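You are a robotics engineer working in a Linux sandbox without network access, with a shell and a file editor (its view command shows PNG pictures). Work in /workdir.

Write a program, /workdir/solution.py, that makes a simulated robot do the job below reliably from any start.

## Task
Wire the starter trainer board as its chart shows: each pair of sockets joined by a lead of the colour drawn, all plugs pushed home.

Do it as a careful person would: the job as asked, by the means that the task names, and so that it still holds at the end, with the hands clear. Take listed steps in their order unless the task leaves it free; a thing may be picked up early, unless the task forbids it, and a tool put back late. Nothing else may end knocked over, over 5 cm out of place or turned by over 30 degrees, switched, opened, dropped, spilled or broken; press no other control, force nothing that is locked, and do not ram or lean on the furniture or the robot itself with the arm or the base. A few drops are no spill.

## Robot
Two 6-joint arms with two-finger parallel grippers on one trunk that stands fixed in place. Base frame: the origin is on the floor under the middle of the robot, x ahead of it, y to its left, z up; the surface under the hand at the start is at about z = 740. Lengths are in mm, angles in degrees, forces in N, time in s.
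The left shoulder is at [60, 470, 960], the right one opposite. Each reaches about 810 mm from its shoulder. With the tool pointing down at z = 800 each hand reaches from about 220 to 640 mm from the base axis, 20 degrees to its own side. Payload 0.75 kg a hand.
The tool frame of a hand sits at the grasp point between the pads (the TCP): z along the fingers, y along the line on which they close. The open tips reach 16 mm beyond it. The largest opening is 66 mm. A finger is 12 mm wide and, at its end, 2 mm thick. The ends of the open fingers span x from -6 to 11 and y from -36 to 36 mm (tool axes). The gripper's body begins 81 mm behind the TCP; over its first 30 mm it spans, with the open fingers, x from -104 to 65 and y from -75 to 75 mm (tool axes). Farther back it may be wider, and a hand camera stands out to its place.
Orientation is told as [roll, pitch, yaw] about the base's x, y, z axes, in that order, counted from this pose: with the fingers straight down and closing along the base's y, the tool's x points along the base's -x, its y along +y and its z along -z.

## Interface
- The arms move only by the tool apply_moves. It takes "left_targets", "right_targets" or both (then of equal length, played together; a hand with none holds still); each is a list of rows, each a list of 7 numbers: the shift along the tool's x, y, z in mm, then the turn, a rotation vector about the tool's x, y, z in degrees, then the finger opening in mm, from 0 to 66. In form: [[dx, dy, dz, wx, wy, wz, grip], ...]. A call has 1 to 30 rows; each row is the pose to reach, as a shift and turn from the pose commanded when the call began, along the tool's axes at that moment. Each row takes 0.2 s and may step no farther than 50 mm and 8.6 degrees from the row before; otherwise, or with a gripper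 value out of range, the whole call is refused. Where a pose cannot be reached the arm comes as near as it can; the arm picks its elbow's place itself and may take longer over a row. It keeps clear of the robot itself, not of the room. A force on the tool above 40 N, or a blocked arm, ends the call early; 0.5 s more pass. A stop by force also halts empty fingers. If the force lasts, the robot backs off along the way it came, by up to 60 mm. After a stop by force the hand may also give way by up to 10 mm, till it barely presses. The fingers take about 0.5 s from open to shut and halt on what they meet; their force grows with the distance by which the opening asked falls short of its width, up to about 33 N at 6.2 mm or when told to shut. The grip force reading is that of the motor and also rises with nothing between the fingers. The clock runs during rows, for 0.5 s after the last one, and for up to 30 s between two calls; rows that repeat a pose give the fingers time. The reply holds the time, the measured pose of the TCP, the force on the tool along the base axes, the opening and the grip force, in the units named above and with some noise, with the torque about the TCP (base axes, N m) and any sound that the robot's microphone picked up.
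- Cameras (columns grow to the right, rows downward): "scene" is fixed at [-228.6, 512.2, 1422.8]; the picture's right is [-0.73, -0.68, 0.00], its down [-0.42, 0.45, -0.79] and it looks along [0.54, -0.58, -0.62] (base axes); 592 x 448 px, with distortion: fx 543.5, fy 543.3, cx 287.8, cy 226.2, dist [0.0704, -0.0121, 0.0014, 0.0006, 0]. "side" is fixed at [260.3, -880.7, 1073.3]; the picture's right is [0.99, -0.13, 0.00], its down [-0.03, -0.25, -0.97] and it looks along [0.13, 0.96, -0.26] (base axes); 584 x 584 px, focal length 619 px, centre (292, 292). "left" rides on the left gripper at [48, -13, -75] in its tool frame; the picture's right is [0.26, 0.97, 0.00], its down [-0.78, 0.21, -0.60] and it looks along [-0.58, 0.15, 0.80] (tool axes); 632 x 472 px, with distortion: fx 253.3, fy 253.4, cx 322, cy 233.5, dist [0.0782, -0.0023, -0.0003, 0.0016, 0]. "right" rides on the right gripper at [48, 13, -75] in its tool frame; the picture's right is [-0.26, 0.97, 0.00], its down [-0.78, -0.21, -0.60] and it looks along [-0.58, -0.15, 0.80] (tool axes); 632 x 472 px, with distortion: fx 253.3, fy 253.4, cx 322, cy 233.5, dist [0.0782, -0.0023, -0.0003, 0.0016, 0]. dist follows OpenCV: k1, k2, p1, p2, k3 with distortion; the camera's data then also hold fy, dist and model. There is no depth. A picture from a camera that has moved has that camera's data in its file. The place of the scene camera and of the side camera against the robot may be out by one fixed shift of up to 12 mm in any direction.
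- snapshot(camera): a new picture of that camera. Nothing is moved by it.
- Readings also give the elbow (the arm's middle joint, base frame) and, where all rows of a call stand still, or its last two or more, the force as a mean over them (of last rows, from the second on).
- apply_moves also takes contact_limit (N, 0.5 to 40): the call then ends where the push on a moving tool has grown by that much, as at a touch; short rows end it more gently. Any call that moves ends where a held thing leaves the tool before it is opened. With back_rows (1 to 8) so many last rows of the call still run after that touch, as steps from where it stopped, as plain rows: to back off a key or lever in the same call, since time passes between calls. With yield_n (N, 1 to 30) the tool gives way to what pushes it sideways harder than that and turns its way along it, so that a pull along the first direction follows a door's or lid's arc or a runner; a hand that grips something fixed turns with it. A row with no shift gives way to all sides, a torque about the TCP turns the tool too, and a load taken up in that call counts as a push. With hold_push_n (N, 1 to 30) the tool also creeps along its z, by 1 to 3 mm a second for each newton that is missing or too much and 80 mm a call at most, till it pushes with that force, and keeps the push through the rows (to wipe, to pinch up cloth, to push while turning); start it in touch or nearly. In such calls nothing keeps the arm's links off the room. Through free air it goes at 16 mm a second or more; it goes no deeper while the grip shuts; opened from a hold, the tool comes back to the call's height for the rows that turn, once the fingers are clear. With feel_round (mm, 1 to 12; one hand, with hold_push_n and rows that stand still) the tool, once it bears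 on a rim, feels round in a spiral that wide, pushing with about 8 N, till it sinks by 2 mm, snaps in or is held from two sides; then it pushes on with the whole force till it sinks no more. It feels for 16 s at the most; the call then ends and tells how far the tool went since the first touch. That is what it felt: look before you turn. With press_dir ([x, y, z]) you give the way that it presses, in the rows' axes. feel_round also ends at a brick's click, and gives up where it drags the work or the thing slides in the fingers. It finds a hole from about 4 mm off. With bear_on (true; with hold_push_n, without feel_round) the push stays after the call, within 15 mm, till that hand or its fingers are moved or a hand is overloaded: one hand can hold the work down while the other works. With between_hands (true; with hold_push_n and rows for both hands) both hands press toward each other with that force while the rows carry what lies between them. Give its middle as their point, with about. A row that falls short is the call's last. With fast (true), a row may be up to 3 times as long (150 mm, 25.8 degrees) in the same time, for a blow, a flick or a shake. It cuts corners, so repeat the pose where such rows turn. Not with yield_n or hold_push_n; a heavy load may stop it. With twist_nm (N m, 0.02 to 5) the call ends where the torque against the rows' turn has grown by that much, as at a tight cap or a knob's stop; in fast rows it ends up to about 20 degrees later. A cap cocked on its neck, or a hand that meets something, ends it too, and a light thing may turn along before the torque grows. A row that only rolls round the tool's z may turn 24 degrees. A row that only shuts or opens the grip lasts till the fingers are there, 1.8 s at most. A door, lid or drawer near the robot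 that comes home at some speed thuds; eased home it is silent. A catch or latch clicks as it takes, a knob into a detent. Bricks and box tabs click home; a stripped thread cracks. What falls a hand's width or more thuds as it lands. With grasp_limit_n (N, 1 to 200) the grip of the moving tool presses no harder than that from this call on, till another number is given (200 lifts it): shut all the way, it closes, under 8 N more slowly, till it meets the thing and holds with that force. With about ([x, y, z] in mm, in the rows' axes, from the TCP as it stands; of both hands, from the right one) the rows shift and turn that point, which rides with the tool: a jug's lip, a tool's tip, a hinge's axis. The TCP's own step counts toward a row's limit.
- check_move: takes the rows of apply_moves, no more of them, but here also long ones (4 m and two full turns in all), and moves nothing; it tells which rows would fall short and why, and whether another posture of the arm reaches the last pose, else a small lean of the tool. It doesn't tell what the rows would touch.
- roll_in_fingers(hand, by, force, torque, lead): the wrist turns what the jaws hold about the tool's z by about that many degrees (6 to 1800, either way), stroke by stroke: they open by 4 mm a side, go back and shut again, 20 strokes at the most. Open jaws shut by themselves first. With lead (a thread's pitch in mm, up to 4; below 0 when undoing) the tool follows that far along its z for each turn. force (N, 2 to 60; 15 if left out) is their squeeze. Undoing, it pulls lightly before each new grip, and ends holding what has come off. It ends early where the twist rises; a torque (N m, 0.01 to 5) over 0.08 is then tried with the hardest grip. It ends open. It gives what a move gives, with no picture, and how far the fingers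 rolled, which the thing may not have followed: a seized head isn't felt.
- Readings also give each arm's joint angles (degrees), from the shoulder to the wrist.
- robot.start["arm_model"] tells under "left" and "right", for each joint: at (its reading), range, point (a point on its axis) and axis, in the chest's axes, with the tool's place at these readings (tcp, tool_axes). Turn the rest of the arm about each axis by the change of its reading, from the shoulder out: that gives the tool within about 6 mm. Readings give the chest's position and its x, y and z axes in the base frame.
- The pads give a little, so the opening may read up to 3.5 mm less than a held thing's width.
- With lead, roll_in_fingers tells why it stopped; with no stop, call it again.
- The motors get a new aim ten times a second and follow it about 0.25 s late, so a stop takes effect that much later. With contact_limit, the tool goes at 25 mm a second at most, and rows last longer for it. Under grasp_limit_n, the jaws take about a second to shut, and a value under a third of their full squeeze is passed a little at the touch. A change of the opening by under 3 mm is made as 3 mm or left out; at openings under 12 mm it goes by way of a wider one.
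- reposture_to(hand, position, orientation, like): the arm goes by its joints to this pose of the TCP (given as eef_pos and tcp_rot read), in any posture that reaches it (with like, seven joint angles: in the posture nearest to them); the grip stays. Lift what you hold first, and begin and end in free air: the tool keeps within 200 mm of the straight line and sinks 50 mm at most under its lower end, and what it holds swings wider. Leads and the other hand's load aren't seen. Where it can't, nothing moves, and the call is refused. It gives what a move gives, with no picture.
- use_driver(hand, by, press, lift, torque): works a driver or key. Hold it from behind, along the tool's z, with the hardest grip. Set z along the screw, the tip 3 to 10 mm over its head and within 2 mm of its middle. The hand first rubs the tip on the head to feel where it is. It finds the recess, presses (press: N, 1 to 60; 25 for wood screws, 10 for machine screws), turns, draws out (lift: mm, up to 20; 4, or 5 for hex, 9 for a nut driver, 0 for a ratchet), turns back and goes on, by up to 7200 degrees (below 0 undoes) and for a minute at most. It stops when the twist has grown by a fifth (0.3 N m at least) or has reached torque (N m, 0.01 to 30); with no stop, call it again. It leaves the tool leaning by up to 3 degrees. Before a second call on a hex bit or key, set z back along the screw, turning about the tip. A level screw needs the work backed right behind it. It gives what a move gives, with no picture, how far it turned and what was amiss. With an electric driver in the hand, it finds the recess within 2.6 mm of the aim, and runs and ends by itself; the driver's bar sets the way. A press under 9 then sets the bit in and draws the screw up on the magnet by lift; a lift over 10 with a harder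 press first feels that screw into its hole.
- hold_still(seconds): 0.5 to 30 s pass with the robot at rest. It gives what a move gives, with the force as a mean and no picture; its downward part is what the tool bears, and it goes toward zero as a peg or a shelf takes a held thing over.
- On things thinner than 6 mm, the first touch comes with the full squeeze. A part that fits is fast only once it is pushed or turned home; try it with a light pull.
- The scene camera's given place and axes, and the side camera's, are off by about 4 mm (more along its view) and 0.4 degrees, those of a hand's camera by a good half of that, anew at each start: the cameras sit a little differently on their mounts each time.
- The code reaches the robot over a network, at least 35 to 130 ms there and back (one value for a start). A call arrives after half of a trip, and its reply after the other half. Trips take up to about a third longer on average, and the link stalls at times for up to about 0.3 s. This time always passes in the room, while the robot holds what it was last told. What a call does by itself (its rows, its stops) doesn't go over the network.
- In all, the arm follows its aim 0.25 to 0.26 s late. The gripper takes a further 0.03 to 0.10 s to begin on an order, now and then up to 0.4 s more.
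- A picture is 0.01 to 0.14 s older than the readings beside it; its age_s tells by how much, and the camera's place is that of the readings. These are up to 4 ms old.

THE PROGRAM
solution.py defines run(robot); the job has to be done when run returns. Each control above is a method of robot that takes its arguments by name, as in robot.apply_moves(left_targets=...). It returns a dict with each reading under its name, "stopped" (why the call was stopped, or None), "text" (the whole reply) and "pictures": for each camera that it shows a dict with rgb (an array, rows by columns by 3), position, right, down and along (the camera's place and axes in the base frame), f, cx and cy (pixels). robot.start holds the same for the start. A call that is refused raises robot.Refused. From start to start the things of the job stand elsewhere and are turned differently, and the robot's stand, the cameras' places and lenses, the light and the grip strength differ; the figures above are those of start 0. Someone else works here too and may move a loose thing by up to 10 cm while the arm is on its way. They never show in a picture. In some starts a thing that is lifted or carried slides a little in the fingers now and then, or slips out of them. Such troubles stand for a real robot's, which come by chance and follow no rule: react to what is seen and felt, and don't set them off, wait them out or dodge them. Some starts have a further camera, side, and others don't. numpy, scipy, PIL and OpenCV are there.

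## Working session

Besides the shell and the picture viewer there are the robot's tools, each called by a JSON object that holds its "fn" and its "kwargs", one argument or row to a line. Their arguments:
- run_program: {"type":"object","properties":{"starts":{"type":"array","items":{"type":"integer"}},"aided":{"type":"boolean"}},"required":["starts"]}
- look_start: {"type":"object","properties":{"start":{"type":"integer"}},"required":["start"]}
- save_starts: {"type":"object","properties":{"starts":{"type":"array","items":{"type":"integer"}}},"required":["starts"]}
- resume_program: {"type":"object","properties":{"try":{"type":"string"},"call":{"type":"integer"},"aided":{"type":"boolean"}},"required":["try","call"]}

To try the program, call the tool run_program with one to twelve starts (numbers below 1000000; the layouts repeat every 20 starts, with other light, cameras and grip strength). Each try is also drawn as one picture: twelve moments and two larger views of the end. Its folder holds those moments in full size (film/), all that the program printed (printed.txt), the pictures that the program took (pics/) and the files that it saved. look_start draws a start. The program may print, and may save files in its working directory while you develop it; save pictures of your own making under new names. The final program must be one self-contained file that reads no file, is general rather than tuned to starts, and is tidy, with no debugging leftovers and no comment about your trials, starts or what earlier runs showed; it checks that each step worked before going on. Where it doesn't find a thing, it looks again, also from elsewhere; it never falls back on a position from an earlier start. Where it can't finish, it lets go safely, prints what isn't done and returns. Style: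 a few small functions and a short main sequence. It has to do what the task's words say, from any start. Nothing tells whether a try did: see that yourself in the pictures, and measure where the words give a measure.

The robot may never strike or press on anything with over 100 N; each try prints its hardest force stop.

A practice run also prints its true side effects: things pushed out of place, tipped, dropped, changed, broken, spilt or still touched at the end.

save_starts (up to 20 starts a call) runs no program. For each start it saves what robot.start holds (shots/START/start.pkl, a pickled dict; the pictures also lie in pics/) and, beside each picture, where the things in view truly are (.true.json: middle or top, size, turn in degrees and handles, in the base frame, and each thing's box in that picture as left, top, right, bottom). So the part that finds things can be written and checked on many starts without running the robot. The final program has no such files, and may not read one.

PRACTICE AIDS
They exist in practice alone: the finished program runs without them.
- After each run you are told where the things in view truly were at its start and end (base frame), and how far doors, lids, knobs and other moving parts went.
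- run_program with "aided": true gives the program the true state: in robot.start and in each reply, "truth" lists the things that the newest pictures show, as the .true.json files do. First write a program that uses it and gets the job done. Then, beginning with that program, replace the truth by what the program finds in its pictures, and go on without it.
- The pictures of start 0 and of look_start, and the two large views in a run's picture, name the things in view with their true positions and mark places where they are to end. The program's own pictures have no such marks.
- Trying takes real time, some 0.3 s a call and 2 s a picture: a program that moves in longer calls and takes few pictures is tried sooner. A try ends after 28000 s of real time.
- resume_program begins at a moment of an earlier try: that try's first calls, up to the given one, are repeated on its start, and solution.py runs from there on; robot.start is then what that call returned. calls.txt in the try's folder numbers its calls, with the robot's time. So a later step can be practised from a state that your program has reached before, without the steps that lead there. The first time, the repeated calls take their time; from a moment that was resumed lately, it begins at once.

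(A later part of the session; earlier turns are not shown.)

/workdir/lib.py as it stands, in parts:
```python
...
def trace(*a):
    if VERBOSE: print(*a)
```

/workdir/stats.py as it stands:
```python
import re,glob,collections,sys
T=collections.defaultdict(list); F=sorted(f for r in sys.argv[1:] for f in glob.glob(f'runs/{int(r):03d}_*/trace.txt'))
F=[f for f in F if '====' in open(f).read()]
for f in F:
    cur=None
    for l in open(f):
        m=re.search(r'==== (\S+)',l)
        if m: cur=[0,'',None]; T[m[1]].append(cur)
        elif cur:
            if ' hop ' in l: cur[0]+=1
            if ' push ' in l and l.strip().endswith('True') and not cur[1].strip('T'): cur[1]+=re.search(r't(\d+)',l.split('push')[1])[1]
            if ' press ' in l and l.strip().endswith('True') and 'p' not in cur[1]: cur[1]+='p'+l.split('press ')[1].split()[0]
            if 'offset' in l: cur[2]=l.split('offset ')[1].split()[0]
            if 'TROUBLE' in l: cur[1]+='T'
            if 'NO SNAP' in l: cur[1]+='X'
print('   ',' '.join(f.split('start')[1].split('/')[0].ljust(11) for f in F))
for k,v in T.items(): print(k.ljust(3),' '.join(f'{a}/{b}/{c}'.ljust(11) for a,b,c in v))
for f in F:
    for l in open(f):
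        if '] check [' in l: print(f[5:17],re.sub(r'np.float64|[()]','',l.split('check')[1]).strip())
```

```bash
cd /workdir; tail -5 runs/018_start204/trace.txt | cut -c1-200; cat runs/018_start204/printed.txt | tail -5; tail -3 runs/018_start204/calls.txt | cut -c1-200; free -m; python stats.py 18; for s in 202 203 212 201; do echo $s; grep -h -B7 -A11 "NO SNAP" runs/018_start$s/trace.txt | grep "push \|press\|SNAP\|locate" | cut -c1-130; done
```

```text
[40 62s] red [[536.0, 202.0], [220.0, 220.0], [256.0, 220.0], [292.0, 220.0], [328.0, 220.0]]
[40 62s] yellow [[508.0, 192.0]]
[40 62s] green [[436.0, 220.0], [472.0, 220.0]]
[40 62s] blue [[364.0, 220.0], [400.0, 220.0]]
[42 75s] dots 16
40 62.4 s snapshot
41 74.8 s apply_moves
42 74.9 s snapshot
               total        used        free      shared  buff/cache   available
Mem:            3984         343        3466          13         402        3641
Swap:              0           0           0
    200         201         202         203         205         206         208         209         212         213         218        
1   1/16/-45    1/16/-60    1/16/-60    1/18/-60    1/18/-45    1/16/-60    1/18/-45    1/18/-60    1/16/-45    1/16/-45    1/18/-45   
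96  1/16/-45    1/20/-45    1/20/-45    1/18/-45    1/18/-45    1/20/-45    1/16/-45    1/18/-45    1/18/-45    1/18/-45    1/18/-45   
4   3/20/45     1/16/45     3/20/45     2/18/45     1/18/45     1/26/45     2/20/45     2/18/45     2/18/45     1/16/45     2/20/45    
A1  1/23/-45    1/20/-45    1/16/-45    1/23/-45    1/16/-45    1/18/-45    1/16/-45    1/18/-45    1/23/-45    1/16/-45    1/20/-45   
0B  1/18/60     2/20/60     1/18/60     2/26/60     1/16/90     1/18/60     1/18/60     1/18/60     1/20/90     1/16/60     1/16/60    
A2  1/20/90     1/18/90     2/18/90     1/23/90     1/16/-45    1/18/-45    1/16/-45    1/18/90     1/26/90     1/18/90     1/18/90    
3   1/18/45     1/16/45     2/26/45     1/20/45     1/16/45     2/16/45     1/16/45     1/16/45     1/16/45     1/18/45     1/16/45    
2   1/16/-45    1/12/-45    1/16/-45    2/16/-45    1/16/-45    1/16/-45    1/16/-45    2/18/-45    1/16/-45    1/18/-45    1/16/-45   
97  1/18/-45    2/18/-45    1/18/-45    1/16/-45    1/16/-60    1/18/-60    1/16/-60    1/18/-45    1/16/-45    1/18/-60    1/18/-45   
+A  3/18/-90    1/18/-90    1/16/-90    1/16/-90    1/16/-90    1/16/-90    1/16/-90    1/18/-90    1/16/-90    1/18/-90    1/18/-90   
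95  1/18/-45    1/16/-45    1/18/-45    1/18/-45    1/18/-45    1/18/-45    1/16/-45    1/18/-45    1/16/-45    1/16/-45    3/16/-45   
+B  1/20/-120   1/20/-120   1/18/-120   1/18/-120   1/23/-120   1/18/-120   1/18/-120   1/20/-120   1/18/-120   1/23/-120   1/18/-120  
X2  2/20/45     2/23/45     1/Xp6/45    1/Xp12/45   1/18/45     1/18/45     1/23/45     1/20/45     1/Xp16/45   1/20/45     1/20/45    
0A  1/16/-45    1/16/-45    1/16/-45    1/16/-45    1/18/-45    1/18/-45    1/16/-45    1/18/-45    1/18/-45    1/18/-45    1/16/-45   
X1  1/16/45     1/18/45     1/18/45     1/23/45     1/16/45     1/20/45     1/20/45     1/16/45     1/23/45     1/18/45     1/18/45    
98  2/20/45     1/Xp12/45   2/20/45     1/18/45     1/18/45     2/20/45     3/23/45     1/18/45     1/23/45     2/16/45     5/23/45    
018_start200 [0.72, 0.63, 0.73, 0.67, 0.48, 0.73, 0.72, 0.76, 0.61, 0.69, 0.67, 0.69, 0.73, 0.58, 0.73, 0.65]
018_start201 [0.76, 0.56, 0.73, 0.67, 0.59, 0.72, 0.72, 0.79, 0.68, 0.64, 0.67, 0.69, 0.77, 0.59, 0.76, 0.59]
018_start202 [0.68, 0.63, 0.67, 0.64, 0.53, 0.7, 0.69, 0.75, 0.65, 0.7, 0.65, 0.68, 0.7, 0.61, 0.74, 0.63]
018_start203 [0.75, 0.51, 0.66, 0.6, 0.57, 0.61, 0.72, 0.77, 0.64, 0.62, 0.63, 0.69, 0.68, 0.6, 0.72, 0.64]
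018_start205 [0.71, 0.67, 0.72, 0.68, 0.59, 0.73, 0.72, 0.76, 0.67, 0.67, 0.67, 0.68, 0.7, 0.61, 0.73, 0.65]
018_start206 [0.76, 0.68, 0.69, 0.68, 0.59, 0.71, 0.71, 0.76, 0.67, 0.67, 0.67, 0.7, 0.71, 0.62, 0.75, 0.66]
018_start208 [0.71, 0.65, 0.71, 0.65, 0.58, 0.7, 0.7, 0.74, 0.66, 0.71, 0.69, 0.69, 0.71, 0.61, 0.73, 0.66]
018_start209 [0.78, 0.7, 0.74, 0.67, 0.6, 0.67, 0.74, 0.8, 0.71, 0.74, 0.72, 0.74, 0.73, 0.62, 0.76, 0.69]
018_start212 [0.74, 0.68, 0.72, 0.65, 0.56, 0.76, 0.73, 0.78, 0.67, 0.64, 0.68, 0.71, 0.73, 0.6, 0.74, 0.67]
018_start213 [0.76, 0.69, 0.71, 0.71, 0.58, 0.71, 0.72, 0.78, 0.69, 0.75, 0.7, 0.69, 0.75, 0.6, 0.77, 0.69]
018_start218 [0.68, 0.48, 0.65, 0.65, 0.56, 0.67, 0.69, 0.75, 0.66, 0.67, 0.6, 0.66, 0.67, 0.47, 0.73, 0.62]
202
[443 641s] push t12 [-0.67  1.33 -9.64] [-5.6, 4.3, 13.8] 30.8 False
[444 644s] push t16 [ -0.2    1.68 -11.98] [7.6, -10.6, 5.7] 30.3 False
[445 646s] push t18 [ -0.32   1.88 -13.37] [8.9, -13.2, 9.4] 31.0 False
[446 649s] push t20 [ -0.33   1.91 -14.68] [7.3, -12.2, 12.2] 31.0 False
[447 652s] push t23 [ -0.46   2.82 -17.62] [8.9, -12.7, 13.0] 31.5 False
[448 654s] push t26 [ -0.49   3.42 -20.11] [10.0, -13.1, 16.2] 30.8 False
[448 654s] NO SNAP
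[454 661s] locate [277.03 124.36 810.  ] [-0.    0.03  1.  ] foot [0.33 0.37 0.02] boot 69 score 0.59
[459 666s] press 6 [-0.58  1.42 -0.94] [-2.0, 3.6, 6.3] False
[460 668s] press 6 [ 0.36  0.14 -0.93] [0.5, -2.4, 18.1] True
[461 668s] press 12 [-0.12  0.24 -1.43] [1.9, -4.1, 20.2] True
[464 673s] locate [407.25 216.73 792.09] [-0.01 -0.01  1.  ] foot [ 1.69 -1.1   0.1 ] boot 150 score 0.84
[467 675s] locate [408.08 215.64 791.79] [ 0.03 -0.    1.  ] foot [-0.39 -1.12 -0.3 ] boot 147 score 0.71
203
[413 639s] push t12 [-1.17  0.79 -9.63] [-1.5, 0.9, 11.0] 24.1 False
[414 642s] push t16 [ -1.     1.24 -11.93] [9.9, -14.3, 3.6] 24.3 False
[415 644s] push t18 [ -0.84   1.18 -13.14] [9.5, -13.8, 6.8] 24.6 False
[416 647s] push t20 [ -0.97   1.4  -14.39] [8.4, -14.3, 9.1] 24.0 False
[417 650s] push t23 [ -1.22   1.33 -16.03] [10.1, -13.3, 11.1] 24.2 False
[418 652s] push t26 [ -1.18   1.59 -18.03] [10.0, -17.5, 12.2] 24.2 False
[418 652s] NO SNAP
[424 659s] locate [265.5  128.11 810.01] [-0.01  0.03  1.  ] foot [0.2  0.16 0.03] boot 69 score 0.53
[427 663s] press 6 [-0.02  0.36 -0.41] [3.4, -5.5, 15.6] False
[428 664s] press 6 [ 0.45 -0.45 -0.34] [2.4, -3.1, 20.5] False
[429 665s] press 12 [-0.18  0.01 -1.96] [4.0, -6.3, 21.2] True
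[430 666s] press 16 [-0.19  0.11 -2.06] [-2.1, 1.9, 21.0] True
[433 671s] locate [394.25 222.05 792.08] [-0.02 -0.    1.  ] foot [0.95 0.06 0.09] boot 150 score 0.85
[436 673s] locate [394.61 221.52 791.67] [0.01 0.   1.  ] foot [-0.65 -0.59 -0.42] boot 150 score 0.72
212
[406 624s] push t12 [-0.74  1.13 -9.39] [2.3, -9.7, 17.9] 31.8 False
[407 627s] push t16 [ -0.52   0.79 -11.21] [7.4, -12.5, 8.2] 32.0 False
[408 629s] push t18 [ -0.57   0.76 -12.52] [11.1, -15.5, 5.8] 32.1 False
[409 632s] push t20 [ -0.43   1.1  -13.64] [11.0, -16.3, 8.1] 31.9 False
[410 635s] push t23 [ -0.46   0.74 -14.5 ] [9.6, -16.2, 13.1] 32.0 False
[411 637s] push t26 [ -0.56   1.03 -15.89] [10.5, -18.0, 12.3] 31.9 False
[411 637s] NO SNAP
[417 645s] locate [270.45 128.75 809.99] [-0.02  0.04  1.  ] foot [ 0.06 -0.26  0.01] boot 69 score 0.51
[420 648s] press 6 [1.5  0.28 0.33] [4.5, -5.3, 16.1] False
[421 649s] press 6 [1.5  0.38 0.33] [-1.7, 4.2, 12.4] False
[422 650s] press 12 [0.99 0.09 0.03] [2.2, -1.1, 18.9] False
[423 651s] press 16 [ 1.05  0.36 -2.28] [3.2, -3.7, 23.5] True
[424 652s] press 20 [ 1.25  0.46 -2.28] [-2.2, 4.2, 24.5] True
[427 657s] locate [399.5  223.6  792.05] [-0.03  0.01  1.  ] foot [ 0.49 -0.75  0.07] boot 150 score 0.85
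[430 659s] locate [400.05 223.3  791.46] [0.02 0.02 1.  ] foot [-1.15 -0.59 -0.59] boot 150 score 0.67
201
[495 760s] push t12 [-0.67  1.64 -8.73] [-4.3, 3.7, 11.9] 32.9 False
[496 762s] push t16 [ -0.82   1.2  -11.  ] [12.3, -17.8, 10.1] 33.1 False
[497 765s] push t18 [ -0.74   1.14 -12.76] [11.5, -16.0, 10.8] 33.2 False
[498 768s] push t20 [ -0.53   1.27 -14.19] [13.2, -18.4, 10.7] 33.2 False
[499 770s] push t23 [ -0.46   1.92 -15.35] [13.8, -18.5, 15.2] 32.8 False
[500 773s] push t26 [ -0.6    2.21 -17.24] [17.1, -22.7, 15.7] 33.1 False
[500 773s] NO SNAP
[508 788s] locate [376.34  -8.69 810.05] [-0.01  0.01  1.  ] foot [-0.19  0.76  0.05] boot 63 score 0.71
[515 796s] press 6 [ 0.5  -0.06  0.87] [6.2, 8.4, 9.2] False
[516 797s] press 6 [ 0.6  -0.25  0.88] [-9.6, -13.6, 11.1] False
[517 798s] press 12 [ 0.8  -0.37 -0.92] [9.0, 13.4, 15.2] True
[518 799s] press 16 [ 0.29 -0.87 -1.62] [-6.6, -10.9, 17.9] True
```

```bash
cd /workdir; python - <<'E'
import re,glob,numpy as np
rows=[]
for f in sorted(glob.glob('runs/01[578]_*/trace.txt')):
    first=False
    for l in open(f):
        m=re.search(r'==== (\S+)',l)
        if m: name=m[1]; first=True
        if ' held ' in l and first and 'tip' in l:
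            first=False
            v=[np.array(x.split(),float) for x in re.findall(r'\[([-\d. ]+)\]',l.split(' held ')[1])]
            rows.append((f[5:17],name,v[0],v[2],float(l.split('score')[1])))
D=np.array([r[3] for r in rows]); print(len(rows),np.percentile(np.abs(D),[50,90,99],axis=0).round(2))
for r in rows:
    if np.linalg.norm(r[3])>3.5 or r[4]<.3: print(r)
E
grep -h "!!" runs/018_*/trace.txt | cut -c1-200 | sed 's/^\[[0-9]* [0-9]*s\]//' | sort | uniq -c
```

```text
446 [[0.56 0.33 0.32]
 [1.63 0.89 0.94]
 [5.69 1.44 2.25]]
('015_start11/', '4', array([ 0.13,  0.03, -0.29]), array([ 5.65,  0.16, -2.41]), 0.39)
('015_start14/', '3', array([ 0.32,  0.41, -2.09]), array([-10.47,   0.02,   2.46]), 0.45)
('015_start15/', '4', array([-0.48,  0.89, -0.07]), array([ 7.52,  1.76, -2.92]), 0.33)
('015_start16/', '4', array([-1.06,  0.24, -0.92]), array([-0.11,  0.45, -0.14]), 0.27)
('015_start17/', '3', array([-0.09,  0.3 , -1.76]), array([-11.28,  -0.23,   2.28]), 0.47)
('015_start18/', '4', array([-1.54,  0.23, -2.15]), array([ 4.22,  0.31, -1.13]), 0.42)
('017_start110', '4', array([-1.47, -0.91, -1.74]), array([ 3.62, -1.13, -1.7 ]), 0.27)
('017_start114', '0B', array([-0.65,  0.25, -0.64]), array([-3.27, -0.14,  1.31]), 0.55)
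('017_start116', '4', array([0.66, 0.12, 0.1 ]), array([ 3.89,  0.99, -1.25]), 0.38)
('017_start116', 'A2', array([-1.09,  0.07, -4.84]), array([-4.59,  0.23,  0.75]), 0.6)
('017_start119', 'A2', array([ 1.68, -0.79, -0.76]), array([-5.22, -0.01,  1.7 ]), 0.65)
('018_start200', 'A2', array([ 0.72, -0.57, -4.21]), array([-4.62, -0.4 ,  1.36]), 0.61)
('018_start202', '4', array([-0.49, -0.2 ,  0.45]), array([ 2.4 ,  0.04, -1.03]), 0.29)
('018_start208', '4', array([ 0.12,  0.4 , -0.78]), array([ 5.5 ,  2.46, -2.22]), 0.4)
('018_start209', '2', array([ 2.22, -0.66, -0.08]), array([-5.82, -0.54,  3.74]), 0.44)
('018_start212', '4', array([-0.52, -0.23, -0.24]), array([ 5.72, -0.36, -1.91]), 0.26)
('018_start218', '4', array([0.73, 0.44, 0.67]), array([ 5.6 ,  0.94, -1.69]), 0.42)
('018_start218', 'A2', array([ 0.46,  0.31, -0.51]), array([-4.15,  0.72,  1.6 ]), 0.59)
```

```bash
cd /workdir && cat build.sh && wc -l src/*.py && cat src/a_geom.py src/b_arm.py
```

```text
#!/bin/sh
cd /workdir; cat src/[a-z]_*.py src/dev.py "$@" > solution.py; cat src/[a-z]_*.py > lib.py; printf 'VERBOSE=[]\ndef trace(*a):\n    if VERBOSE: print(*a)\n' >> lib.py; python -m py_compile solution.py
  148 src/a_geom.py
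  216 src/b_arm.py
  219 src/c_vision.py
  130 src/d_job.py
   58 src/dev.py
  184 src/e_steps.py
   14 src/x1.py
   49 src/x2.py
   65 src/x3.py
   18 src/x4.py
 1101 total
"""Wires the starter trainer board as its chart shows. Lengths are in mm, angles in degrees."""
import copy
from contextlib import suppress
from dataclasses import dataclass, replace
from itertools import islice

import cv2
import numpy as np
from scipy import ndimage
from scipy.optimize import least_squares
from scipy.spatial.transform import Rotation

UP = np.array([0., 0., 1.])

# The board's sockets in the order in which they are best filled: x and y from its middle, and the
# azimuth in which a cord leaves them clear of their neighbours and of the board's tall parts.
SOCKETS = {'1': (-52, -15, -120), '96': (52, -66, -135), '4': (-52, -125, -105), 'A1': (52, -116, -160),
           '0B': (52, 64, -25), 'A2': (52, -144, -20), '3': (-52, -95, -125), '2': (-52, 15, -60),
           '97': (52, 18, 185), '+A': (52, 148, 130), '95': (52, -38, 200), '+B': (52, 120, 225),
           'X2': (-52, 125, 70), '0A': (52, 92, 120), 'X1': (-52, 95, 30), '98': (52, -10, 60)}
NAMES = list(SOCKETS)
LAYOUT, CORD_WAYS = np.array(list(SOCKETS.values())) * [1., 1, 0], np.array(list(SOCKETS.values()))[:, 2]
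SOCKET_Z, RACKED_TOP_Z, CARRY_Z = 778., 792., 885.
RADIUS, HOLE, BOOT_AT, BODY, PIN = 6., 2.2, 21., 30., 16.    # of a plug; the boot is counted from its top
LEAN, TWIST = 15, 12    # of the hand that holds a plug
NIB = UP * 16    # the fingertips in the tool's frame
COLOURS = {'red': (160, 39, 34), 'yellow': (185, 152, 22), 'green': (42, 92, 54), 'blue': (50, 76, 145)}
HUE_CARE = {'red': 1.5, 'yellow': 2, 'green': .8, 'blue': .8}    # red and yellow are near to wood


class Trouble(Exception):
    """A step did not work."""


# ---------------------------------------------------------------- geometry

def turn(degrees):
    return cv2.Rodrigues(np.radians(np.asarray(degrees, float)))[0]


def turn_of(R):
    return Rotation.from_matrix(R).as_rotvec(degrees=True)


def length(v):
    return np.linalg.norm(v, axis=-1)


def unit(v):
    return v / np.maximum(length(v), 1e-9)[..., None]


def heading(azimuth):
    a = np.radians(azimuth)
    return np.stack([np.cos(a), np.sin(a), 0 * a], -1)


def azimuth_of(v):
    return np.degrees(np.arctan2(v[1], v[0]))


def angle_between(a, b):
    return np.degrees(np.arccos(np.clip(np.sum(unit(a) * unit(b), -1), -1, 1)))


def swing(a, b):
    """The least rotation that takes direction a to direction b."""
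    return turn(unit(np.cross(a, b)) * angle_between(a, b))


def nearest_rotation(columns):
    U, _, V = np.linalg.svd(np.array(columns, float).T)
    return U @ V


def between(start, end, most_shift, most_turn):
    """Poses in even steps after start, up to end."""
    (p0, R0), (p1, R1) = start, end
    w = turn_of(R1 @ R0.T)
    n = int(max(length(p1 - p0) / most_shift, length(w) / most_turn)) + 1
    return [(p0 + (p1 - p0) * k / n, turn(w * k / n) @ R0) for k in range(1, n + 1)]


def hand_axes(azimuth, lean):
    """Tool axes with the camera toward the azimuth and the hand leaning over to that side."""
    return turn([0, 0, azimuth - 180]) @ turn([0, 180 - lean, 0])


def route(start, end):
    """Poses between two stances (place, azimuth, lean), with the wrist turning through the azimuths between."""
    steps = np.linspace(0, 1, int(abs(end[1] - start[1]) / 60) + 2)[1:]
    stances = [[a + (b - a) * t for a, b in zip(start, end)] for t in steps]
    return [(p, hand_axes(azimuth, lean)) for p, azimuth, lean in stances]


def overhead(p, z=CARRY_Z):
    return np.r_[p[:2], z]


class View:
    """A picture with its camera."""

    def __init__(self, picture):
        self.rgb, self.maps, self.white = picture['rgb'], {}, np.ones(3)
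        self.pos = np.array(picture['position'], float)
        self.R = nearest_rotation([picture['right'], picture['down'], picture['along']])
        f = picture['f']
        self.K = np.array([[f, 0, picture['cx']], [0, picture.get('fy', f), picture['cy']], [0, 0, 1.]])
        self.dist = np.array(picture.get('dist', np.zeros(5)), float)

    def placed(self, pos, R):
        view = copy.copy(self)
        view.pos, view.R = pos, R
        return view

    def pixels(self, points):
        q = (np.asarray(points, float) - self.pos) @ self.R
        depth = np.maximum(q[..., 2], 1.)
        x, y = np.clip(q[..., 0] / depth, -3, 3), np.clip(q[..., 1] / depth, -3, 3)
        r = x * x + y * y
        k1, k2, p1, p2, k3 = self.dist
        gain = 1 + r * (k1 + r * (k2 + r * k3))
        x, y = x * gain + 2 * p1 * x * y + p2 * (r + 2 * x * x), y * gain + p1 * (r + 2 * y * y) + 2 * p2 * x * y
        return np.stack([self.K[0, 0] * x + self.K[0, 2], self.K[1, 1] * y + self.K[1, 2]], -1)

    def rays(self, pixels):
        flat = cv2.undistortPoints(np.array(pixels, float).reshape(-1, 1, 2), self.K, self.dist).reshape(-1, 2)
        return unit(np.c_[flat, np.ones(len(flat))] @ self.R.T)

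    def on_level(self, pixels, z):
        rays = self.rays(pixels)
        return self.pos + rays * ((z - self.pos[2]) / rays[:, 2])[:, None]

    def sees(self, points, margin=8):
        uv, size = self.pixels(points), np.array(self.rgb.shape[1::-1])
        return np.all((uv > margin) & (uv < size - margin), -1) & ((points - self.pos) @ self.R[:, 2] > 20)

    def sample(self, image, points):
        uv = self.pixels(points)
        return ndimage.map_coordinates(image, [uv[..., 1], uv[..., 0]], order=1)

    def plan(self, centre, half, scale):
        """The picture laid out on the level square about centre, with scale pixels to the mm."""
        steps = np.arange(-round(half * scale), round(half * scale) + 1) / scale
        X, Y = np.meshgrid(steps, steps, indexing='ij')
        uv = self.pixels(centre + np.stack([X, Y, 0 * X], -1)).astype(np.float32)
        return cv2.remap(self.rgb, uv[..., 0], uv[..., 1], cv2.INTER_LINEAR)


# ---------------------------------------------------------------- the arms

class Arm:
    """One arm, driven in true coordinates: it allows for its joints' offsets, sag and friction."""

    JOINTS = [0, 1, 3, 4, 5, 6]
    STIFFNESS = np.array([1.2, 4, 4, 1, 1.5, 1])    # N m a degree
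    DROOP = np.array([0, -.22, .12, 0, -.1, 0])    # degrees for each 100 mm of reach
    NUDGED = np.array([.5, 0, 0, 1, 1, 0])
    ERROR_SPREAD = np.r_[1, 1, 1, 3, 3, 4, 2, 2, 2, .25, .25, .25, 6, 6, 4]

    def __init__(self, robot, side):
        self.robot, self.side = robot, side
        self.sign = s = 1 if side == 'left' else -1
        model, chest = robot.start['arm_model'][side], np.array(robot.start['chest position'])
        self.q0 = np.array(model['at'])[self.JOINTS]
        self.points = np.array(model['point'])[self.JOINTS] + chest
        self.axes = unit(np.array(model['axis'])[self.JOINTS])
        self.tcp0, self.R0 = np.array(model['tcp']) + chest, nearest_rotation(model['tool_axes'])
        self.mount_p = np.array([47.7, -12.63 * s, -74.75])
        self.mount_R = nearest_rotation([[.256 * s, .9667, 0], [-.776, .2055 * s, -.5963], [-.5765, .1527 * s, .8027]])
        self.errors = np.zeros(15)    # joint offsets, shift and turn of the camera's mount, shift of the shoulder
        self.lag = np.array([[-.16, -1.4, -.35, -.35, -.45, -.3], [.16, .65, .5, .35, .35, .3]])
        self.grip, self.white, self.snapped = 66., None, False
        self.bias = self.tool_under(View(robot.start['pictures'][side]))[0] - robot.start[side + '_eef_pos']
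        self.aim = self.read_pose(robot.start)
        self.note(robot.start)

    def chain(self, q):
        """Place, axes and Jacobian of the tool at these joint angles."""
        R, t, axes, points = np.eye(3), np.zeros(3), [], []
        for axis, point, angle in zip(self.axes, self.points, q - self.q0):
            axes.append(R @ axis)
            points.append(R @ point + t)
            R = R @ turn(axis * angle)
            t = points[-1] - R @ point
        p, axes = R @ self.tcp0 + t, np.array(axes)
        return p, R @ self.R0, np.vstack([np.radians(np.cross(axes, p - np.array(points))).T, axes.T])

    def true_chain(self, q):
        p, R, J = self.chain(q + self.errors[:6])
        return p + self.errors[12:], R, J

    @staticmethod
    def joints_for(pose, q, chain):
        for _ in range(30):
            p, R, J = chain(q)
            miss = np.r_[pose[0] - p, turn_of(pose[1] @ R.T)]
            if np.abs(miss).max() < .003:
                break
            step = np.linalg.solve(J.T @ J + .002 * np.eye(6), J.T @ miss)
            q = q + step * min(1, 15 / np.abs(step).max())
        return q

    @property
    def pose(self):
        return self.true_chain(self.q)[:2]

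    @property
    def holds(self):
        return self.grip == 0 and self.width > 8

    def read_pose(self, reply):
        R = Rotation.from_euler('xyz', reply[self.side + '_tcp_rot'], degrees=True).as_matrix()
        return reply[self.side + '_eef_pos'] + self.bias, R @ hand_axes(180, 0)

    def note(self, reply):
        self.reply, self.width = reply, reply[self.side + '_width']
        self.snapped = self.snapped or 'snap' in reply['text']
        rough = np.array(reply[self.side + '_joint angles'])[self.JOINTS]
        self.q = self.joints_for(self.read_pose(reply), rough, self.chain)

    def tool_under(self, view):
        R = view.R @ self.mount_R.T
        return view.pos - R @ self.mount_p, R

    def camera(self, view):
        """The view with its camera where it truly was."""
        p, R, _ = self.true_chain(view.q)
        return view.placed(p + R @ (self.mount_p + self.errors[6:9]), R @ turn(self.errors[9:12]) @ self.mount_R)

    def look(self):
        view = View(self.robot.snapshot(camera=self.side)['pictures'][self.side])
        self.white = view.white = white_of(view) if self.white is None else self.white
        view.q = self.q = self.joints_for(self.tool_under(view), self.q, self.chain)
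        return self.camera(view)

    def rows(self, poses, grip):
        p0, R0 = self.aim
        rows = [[*(R0.T @ (p - p0)), *turn_of(R0.T @ R), grip] for p, R in poses]
        return {self.side + '_targets': np.array(rows, float).tolist()}

    def play(self, aims, **options):
        """Sends aims for the joints to the motors."""
        poses = [self.aim]
        for q in aims:
            poses += between(poses[-1], self.chain(q)[:2], 48, 8.4)
        for k in range(1, len(poses), 30):
            self.note(self.robot.apply_moves(**self.rows(poses[k:k + 30], self.grip), **options))
            self.aim, self.q_aim = poses[k:k + 30][-1], aims[-1]
            if self.reply['stopped'] or 'out of reach' in self.reply['text']:
                reason = self.reply['stopped'] or 'a pose is out of reach'
                self.resync()
                raise Trouble(reason)

    def path(self, q, poses, speed):
        """Joint angles in small steps from q through the poses."""
        here, path = self.true_chain(q)[:2], [q]
        for pose in poses:
            for step in between(here, pose, speed, 6.5):
                path.append(self.joints_for(step, path[-1], self.true_chain))
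                if length(self.true_chain(path[-1])[0] - step[0]) > 1:
                    raise Trouble('a pose is out of reach')
            here = pose
        return path[1:]

    def reaches(self, *poses):
        """Whether the arm can go through the poses, with its elbow well bent."""
        joints = [self.q]
        try:
            for pose in poses:
                joints.append(self.path(joints[-1], [pose], 60)[-1])
        except Trouble:
            return False
        rows = self.rows([self.chain(q)[:2] for q in joints[1:]], self.grip)
        return min(q[2] for q in joints[1:]) > 35 and 'fall short' not in self.robot.check_move(**rows)['text']

    def give(self, q, push=0):
        """How far the joints give under the arm's weight and a push downward."""
        levers = -np.degrees(self.true_chain(q)[2][2])
        return self.DROOP * (levers[1] - 450) / 100 + levers / 1000 * push / self.STIFFNESS

    def move(self, *poses, grip=None, speed=22, push=0):
        """Goes through the poses, speed mm a row, each joint led by its friction; push is a force downward."""
        self.grip = self.grip if grip is None else grip
        start, here, way, aims = self.q, self.q, np.zeros(6), []
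        for q in self.path(self.q, poses, speed):
            moves = np.abs(q - here) > .04
            way, here = np.where(moves, np.sign(q - here), way), np.where(moves, q, here)
            aims.append(q + self.give(q, push) + self.lag.mean(0) + way * (self.lag[1] - self.lag[0]) / 2)
        self.play(aims + aims[-1:])
        self.way = way * (way * (self.q - start) > .25)

    def learn_friction(self):
        lag = self.q_aim - self.q - self.give(self.q)
        for j in np.nonzero(self.way)[0]:
            k = int(self.way[j] > 0)
            self.lag[k, j] += .3 * np.clip(lag[j] - self.lag[k, j], -.5, .5)

    def fly(self, *poses, **options):
        """A move that ends in free air."""
        self.move(*poses, **options)
        self.learn_friction()

    def settle(self, pose, within, point=np.zeros(3)):
        """Comes to the pose, then nudges the lighter joints until that point of the tool is over its place."""
        self.fly(pose, speed=8)
        goal, aim, way = pose[0] + pose[1] @ point, self.q_aim, np.zeros(6)
        for k in range(8):
            p, R, J = self.true_chain(self.q)
            miss = goal - p - R @ point
            if length(miss[:2]) < within:
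                break
            levers = (J[:3] + np.radians(np.cross(J[3:].T, R @ point)).T)[:2] * self.NUDGED
            step = self.NUDGED * (np.linalg.pinv(levers) @ miss[:2])
            edge = self.q + self.give(self.q) + np.where(step > 0, self.lag[1], self.lag[0]) * .8
            ahead = np.where(step > 0, np.maximum(aim, edge), np.minimum(aim, edge))
            aim = np.where(np.abs(step) > .03, ahead + .8 * step, aim)
            self.play([aim] * 2)
        trace('settle', k, -miss)

    def resync(self):
        """After a stop the commanded pose is not known well; this sets it anew."""
        side, self.aim, self.q_aim = self.side, self.read_pose(self.reply), self.q
        try:
            self.note(self.robot.reposture_to(hand=side, position=self.reply[side + '_eef_pos'], orientation=self.reply[side + '_tcp_rot']))
        except self.robot.Refused as refusal:
            trace('resync refused', refusal)

    def set_grip(self, grip):
        self.grip = grip
        self.play([self.q_aim] * 2)

    def rise(self, z, speed=10):
        p, R = self.pose
        self.move((np.r_[p[:2], max(z, p[2])], R), speed=speed)

    def unwound(self, azimuth):
        """The azimuth counted on from the arm's own side, as its wrist has to go."""
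        return (azimuth - 120 * self.sign + 180) % 360 - 180 + 120 * self.sign

    @property
    def stance(self):
        """The hand's place, azimuth and lean."""
        p, R = self.pose
        return p, self.unwound(azimuth_of(np.cross(UP, R[:, 1]))), -np.degrees(np.arcsin(R[2, 0]))

    def go(self, p, azimuth, lean, *then, **options):
        self.fly(*route(self.stance, (p, azimuth, lean)), *then, **options)

    def look_from(self, p, azimuth, lean, **options):
        """A picture from a stance, or from as near as the arm comes. The stance is the left arm's; the right mirrors it."""
        with suppress(Trouble):
            self.go(np.array(p) * [1., self.sign, 1], azimuth * self.sign, lean, **options)
        return self.look()

    def let_go(self):
        self.move(self.pose)
        self.set_grip(max(self.grip, 20))
        self.rise(self.pose[0][2] + 30)
        self.rise(CARRY_Z, 22)

    def park(self):
        self.rise(CARRY_Z, 22)
        self.go(np.array([300., 330 * self.sign, 1000]), 150 * self.sign, 0)
```

```bash
cd /workdir && cat src/c_vision.py
```

```text
# ---------------------------------------------------------------- seeing

def find_rings(view, centre, reach, scale=3, inner=HOLE, outer=7, size=9, least=.75, shines=(-1,)):
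    """Middles of bright rings with a dark hole on the level of centre, the best first."""
    steps = np.arange(-round(size * scale), round(size * scale) + 1) / scale
    r = np.hypot(*np.meshgrid(steps, steps)).astype(np.float32)
    disc, hole = (cv2.GaussianBlur(np.clip((edge - r) * scale + .5, 0, 1), (0, 0), .5 * scale) for edge in (outer, inner))
    plan = view.plan(centre, reach + size, scale).max(2).astype(np.float32)
    m = np.max([cv2.matchTemplate(plan, disc + shine * hole, cv2.TM_CCOEFF_NORMED) for shine in shines], 0)
    peaks = (m == ndimage.maximum_filter(m, 4 * scale + 1)) & (m > least)
    i, j = np.nonzero(peaks[1:-1, 1:-1]) + np.ones((2, 1), int)
    fine = [(a - b) / np.minimum(2 * (a - 2 * m[i, j] + b), -1e-6)
            for a, b in ((m[i - 1, j], m[i + 1, j]), (m[i, j - 1], m[i, j + 1]))]
    found = np.c_[i + fine[0] - len(m) // 2, j + fine[1] - len(m) // 2, 0 * i] / scale + centre
    return found[np.argsort(-m[i, j])][:60]


def find_socket(view, socket):
    """Where the socket is seen, whether its hole is dark or glares."""
    return find_rings(view, socket, 4, least=.6, shines=(-1, .3, 2))[:1]


def match_layout(rings, layout):
    """Which of the rings are which sockets."""
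    found, model = rings[:, :2] @ [1, 1j], layout[:, :2] @ [1, 1j]
    a, b = np.triu_indices(len(found), 1)
    c, d = np.nonzero(np.abs(model[:, None] - model) > 90)
    gain = (found[a] - found[b])[:, None] / (model[c] - model[d])
    i, j = np.nonzero((np.abs(np.abs(gain) - 1) < .25) & (gain.real > .5))
    if not len(i):
        return [], []
    placed = found[a[i], None] + gain[i, j, None] * (model - model[c[j], None])
    gaps = np.abs(placed[:, :, None] - found)
    best = gaps[np.clip(1 - gaps.min(2) / 10, 0, 1).sum(1).argmax()]
    sockets = np.nonzero(best.min(1) < 8)[0]
    return sockets, best.argmin(1)[sockets]


def hue_of(colour):
    return unit(COLOURS[colour] - np.mean(COLOURS[colour]))


def likeness(view, colour):
    """How far each pixel shows this colour of lead, from 0 to 1, in light or shade."""
    if colour not in view.maps:
        rgb = cv2.GaussianBlur(view.rgb.astype(np.float32), (0, 0), .8) / view.white
        tint = np.array(COLOURS[colour], float)
        hue, window = hue_of(colour), np.ones((5, 5))
        strength = np.maximum(rgb @ hue - HUE_CARE[colour] * np.abs(rgb @ np.cross(hue, unit(np.ones(3)))), 0)
        least = 7 + .75 * length(tint - tint.mean()) / tint.mean() * cv2.erode(rgb.mean(2), window)
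        full = cv2.GaussianBlur(np.maximum(cv2.dilate(strength, window), least), (0, 0), 1)
        view.maps[colour] = np.minimum(strength / full, 1)
    return view.maps[colour]


def find_chart(view, yaw):
    """Takes the chart to be turned by yaw. Gives how many dots fit, the view in its frame, and the map of the board onto it."""
    easel, model = turn(UP * yaw) @ turn([0, -60, 0]), LAYOUT * [.85, 1.06, 0]
    view = view.placed((view.pos - [580, 0, 850]) @ easel, easel.T @ view.R)
    dots = find_rings(view, np.zeros(3), 320, scale=1, inner=4.5, outer=99, size=7, least=.72)
    i, j = match_layout(dots, model)
    if len(i) < 12:
        return 0, view, None
    onto, fits = cv2.findHomography(LAYOUT[i, :2], dots[j, :2], cv2.RANSAC, 2)
    return fits.sum(), view, onto


def trace_chart(view):
    """For each colour and two of the chart's dots, how well a line or an arc of that colour joins them."""
    count, view, onto = max((find_chart(view, yaw) for yaw in range(-35, 36, 5)), key=lambda found: found[0])
    trace('dots', count)
    if count < 12:
        return 0
    t = np.linspace(.08, .92, 30)[:, None]
    bows = np.arange(-90., 91)[:, None, None] * 4 * t * (1 - t) * [1, 0, 0]
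    curves = (LAYOUT[:, None, None, None] * t + LAYOUT[:, None, None] * (1 - t) + bows + UP) @ onto.T
    curves = curves / curves[..., 2:] - UP
    rgb = cv2.GaussianBlur(view.rgb.astype(np.float32), (0, 0), .6)
    tints = rgb / (cv2.dilate(rgb, np.ones((13, 13))) + 5) @ np.array([hue_of(colour) for colour in COLOURS]).T
    inks = np.clip(tints / .07, 0, 1) * (tints == tints.max(2, keepdims=True))
    return np.array([view.sample(ink, curves).mean(-1).max(-1) for ink in inks.transpose(2, 0, 1)])


def chart_pairs(joined):
    """The best joins that use each socket once, as (colour, socket, socket)."""
    joined, pairs = joined * np.triu(np.ones((len(LAYOUT),) * 2), 1), []
    while joined.max() > .65:
        colour, *ends = np.unravel_index(joined.argmax(), joined.shape)
        trace('join', list(COLOURS)[colour], NAMES[ends[0]], NAMES[ends[1]], round(joined.max(), 2))
        pairs.append((list(COLOURS)[colour], *ends))
        joined[:, ends] = joined[:, :, ends] = 0
    return sorted(pairs, key=lambda pair: pair[1])


@dataclass(eq=False)
class Plug:
    colour: str
    top: np.ndarray
    axis: np.ndarray    # from the pin to the top
    boot: np.ndarray    # the way the cord leaves

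    @property
    def tip(self):
        return self.top - self.axis * (BODY + PIN)

    def moved(self, p, R):
        return replace(self, top=p + R @ self.top, axis=R @ self.axis, boot=R @ self.boot)

    def relative(self, p, R):
        return self.moved(-R.T @ p, R.T)


def find_boot(views, plug):
    """The way in which the cord leaves the plug, and how well it is seen."""
    ways = heading(np.arange(0., 360, 3)) @ swing(UP, plug.axis).T
    sideways = np.cross(plug.axis, ways)
    along = plug.top - plug.axis * BOOT_AT + ways[:, None] * np.linspace(8, 26, 10)[:, None]
    score = 0
    for view in views:
        alike = likeness(view, plug.colour)
        flanks = sum(view.sample(alike, along + sideways[:, None] * d) for d in (-5, 5))
        score = score + (view.sample(alike, along) - .3 * flanks).mean(1) / len(views)
    score = ndimage.gaussian_filter1d(score, 2, mode='wrap')
    return ways[score.argmax()], score.max()


def outline(tops, axes, eye):
    """Points round the bodies and top holes of plugs as seen from the eye, their outward ways and weights."""
    tops, axes = tops[:, None], axes[:, None]
    sight = unit(tops - axes * BODY / 2 - eye)
    side = unit(np.cross(axes, sight))
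    across, upward = np.cross(side, axes), np.cross(sight, side)
    facing = -np.sum(axes * sight, -1, keepdims=True)
    across = across * np.sign(facing)
    arc, circle = heading(np.linspace(15, 165, 9))[..., None], heading(np.arange(0, 360, 45))[..., None]
    rim = (RADIUS - .3) * (arc[:, 0] * side + arc[:, 1] * across)
    out = unit(arc[:, 0] * side * np.abs(facing) + arc[:, 1] * upward)
    flank = tops - axes * np.linspace(2, BODY - 2, 8)[:, None]
    hole = circle[:, 0] * side + circle[:, 1] * across
    inward = -unit(circle[:, 0] * side * np.abs(facing) + circle[:, 1] * upward)
    points = [tops - axes * .3 + rim, tops - axes * (BODY - .3) - rim, flank + (RADIUS - .4) * side, flank - (RADIUS - .4) * side, tops + HOLE * hole]
    ways = [out, -out, side + 0 * flank, -side + 0 * flank, inward]
    weights = np.ones((len(tops), 42))
    weights[:, 34:] = np.clip(3 * facing[:, 0] - .5, 0, 1)
    return np.concatenate(points, 1), np.concatenate(ways, 1), weights / 42


def fitness(views, colour, tops, axes, width):
    """How well the outlines of plugs lie on the edges of that colour, up to 1."""
    score = 0
    for view in views:
        points, ways, weights = outline(tops, axes, view.pos)
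        step = ways * (width * length(points - view.pos) / view.K[0, 0])[..., None]
        alike = likeness(view, colour)
        edge = view.sample(alike, points - step) - view.sample(alike, points + step)
        score = score + (edge * weights).sum(1) / len(views)
    return score


def presence(views, colour, tops):
    """How well upright plugs of the colour are seen with their tops at these places."""
    scores = [fitness([view], colour, tops, UP + 0 * tops, 2.5) * view.sees(tops) for view in views]
    return np.sort(scores, 0)[-3:].mean(0)


def fit_plug(views, plug, shift, tilt, cost=lambda tops, axes: 0, rounds=14):
    """The pose near that of the plug which fits the views best, and its fitness; cost weighs against unlikely poses."""
    random = np.random.default_rng(0)
    mean = np.r_[plug.top - plug.axis * BODY / 2, plug.axis * BODY / 2]
    spread = np.diag([shift] * 3 + [np.radians(tilt) * BODY / 2] * 3)
    for width in np.geomspace(3, 1.3, rounds):
        tries = mean + random.standard_normal((400, 6)) @ spread
        tries[0] = mean
        axes = unit(tries[:, 3:])
        tries[:, 3:] = axes * BODY / 2
        tops = tries[:, :3] + tries[:, 3:]
        best = tries[np.argsort(cost(tops, axes) - fitness(views, plug.colour, tops, axes, width))[:30]]
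        spread = np.linalg.cholesky((best - mean).T @ (best - mean) / 30 + .2 * spread.T @ spread * .5 + 1e-4 * np.eye(6)).T
        mean = best[:15].mean(0)
    axis = unit(mean[3:])
    top = mean[:3] + axis * BODY / 2
    fitted = replace(plug, top=top, axis=axis, boot=swing(plug.axis, axis) @ plug.boot)
    return fitted, fitness(views, plug.colour, top[None], axis[None], 2)[0]


def locate(view, plug):
    """The plug as it is seen to stand in its hole, near where it was thought to be."""
    foot = plug.top - plug.axis * BODY

    def cost(tops, axes):
        miss = tops - axes * BODY - foot
        return ((length(miss[:, :2]) / 2) ** 2 + (miss[:, 2] / .7) ** 2 + (length(axes[:, :2]) / .08) ** 2) / 120
    seen, score = fit_plug([view], plug, 3, 7, cost)
    seen.boot = find_boot([view], seen)[0]
    trace('locate', seen.top, seen.axis, 'foot', seen.top - seen.axis * BODY - foot, 'boot %.0f score %.2f' % (azimuth_of(seen.boot), score))
    if score < .2:
        raise Trouble('the plug is not seen')
    return seen


def white_of(view):
    rgb = view.rgb.reshape(-1, 3).astype(float)
    pale = rgb[(rgb.min(1) > .7 * rgb.max(1)) & (rgb.max(1) > 70) & (rgb.max(1) < 250)]
    return pale.mean(0) / pale.mean()


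def refit_held(arm, view, held):
    """The held plug's pose in the tool's frame. One picture tells little of its distance, so that is kept."""
    p, R = arm.pose
    plug = held.moved(p, R)
    distance = length(plug.top - view.pos)

    def cost(tops, axes):
        return (((tops - p) @ R[:, 1]) ** 2 + (axes @ R[:, 1] / .03) ** 2 + ((length(tops - view.pos) - distance) / .3) ** 2) / 120
    plug, score = fit_plug([view], plug, 2, 7, cost)
    trace('held', arm.width, plug.relative(p, R).top, 'tip', plug.relative(p, R).tip, plug.relative(p, R).tip - held.tip, 'score %.2f' % score)
    return plug.relative(p, R)
```

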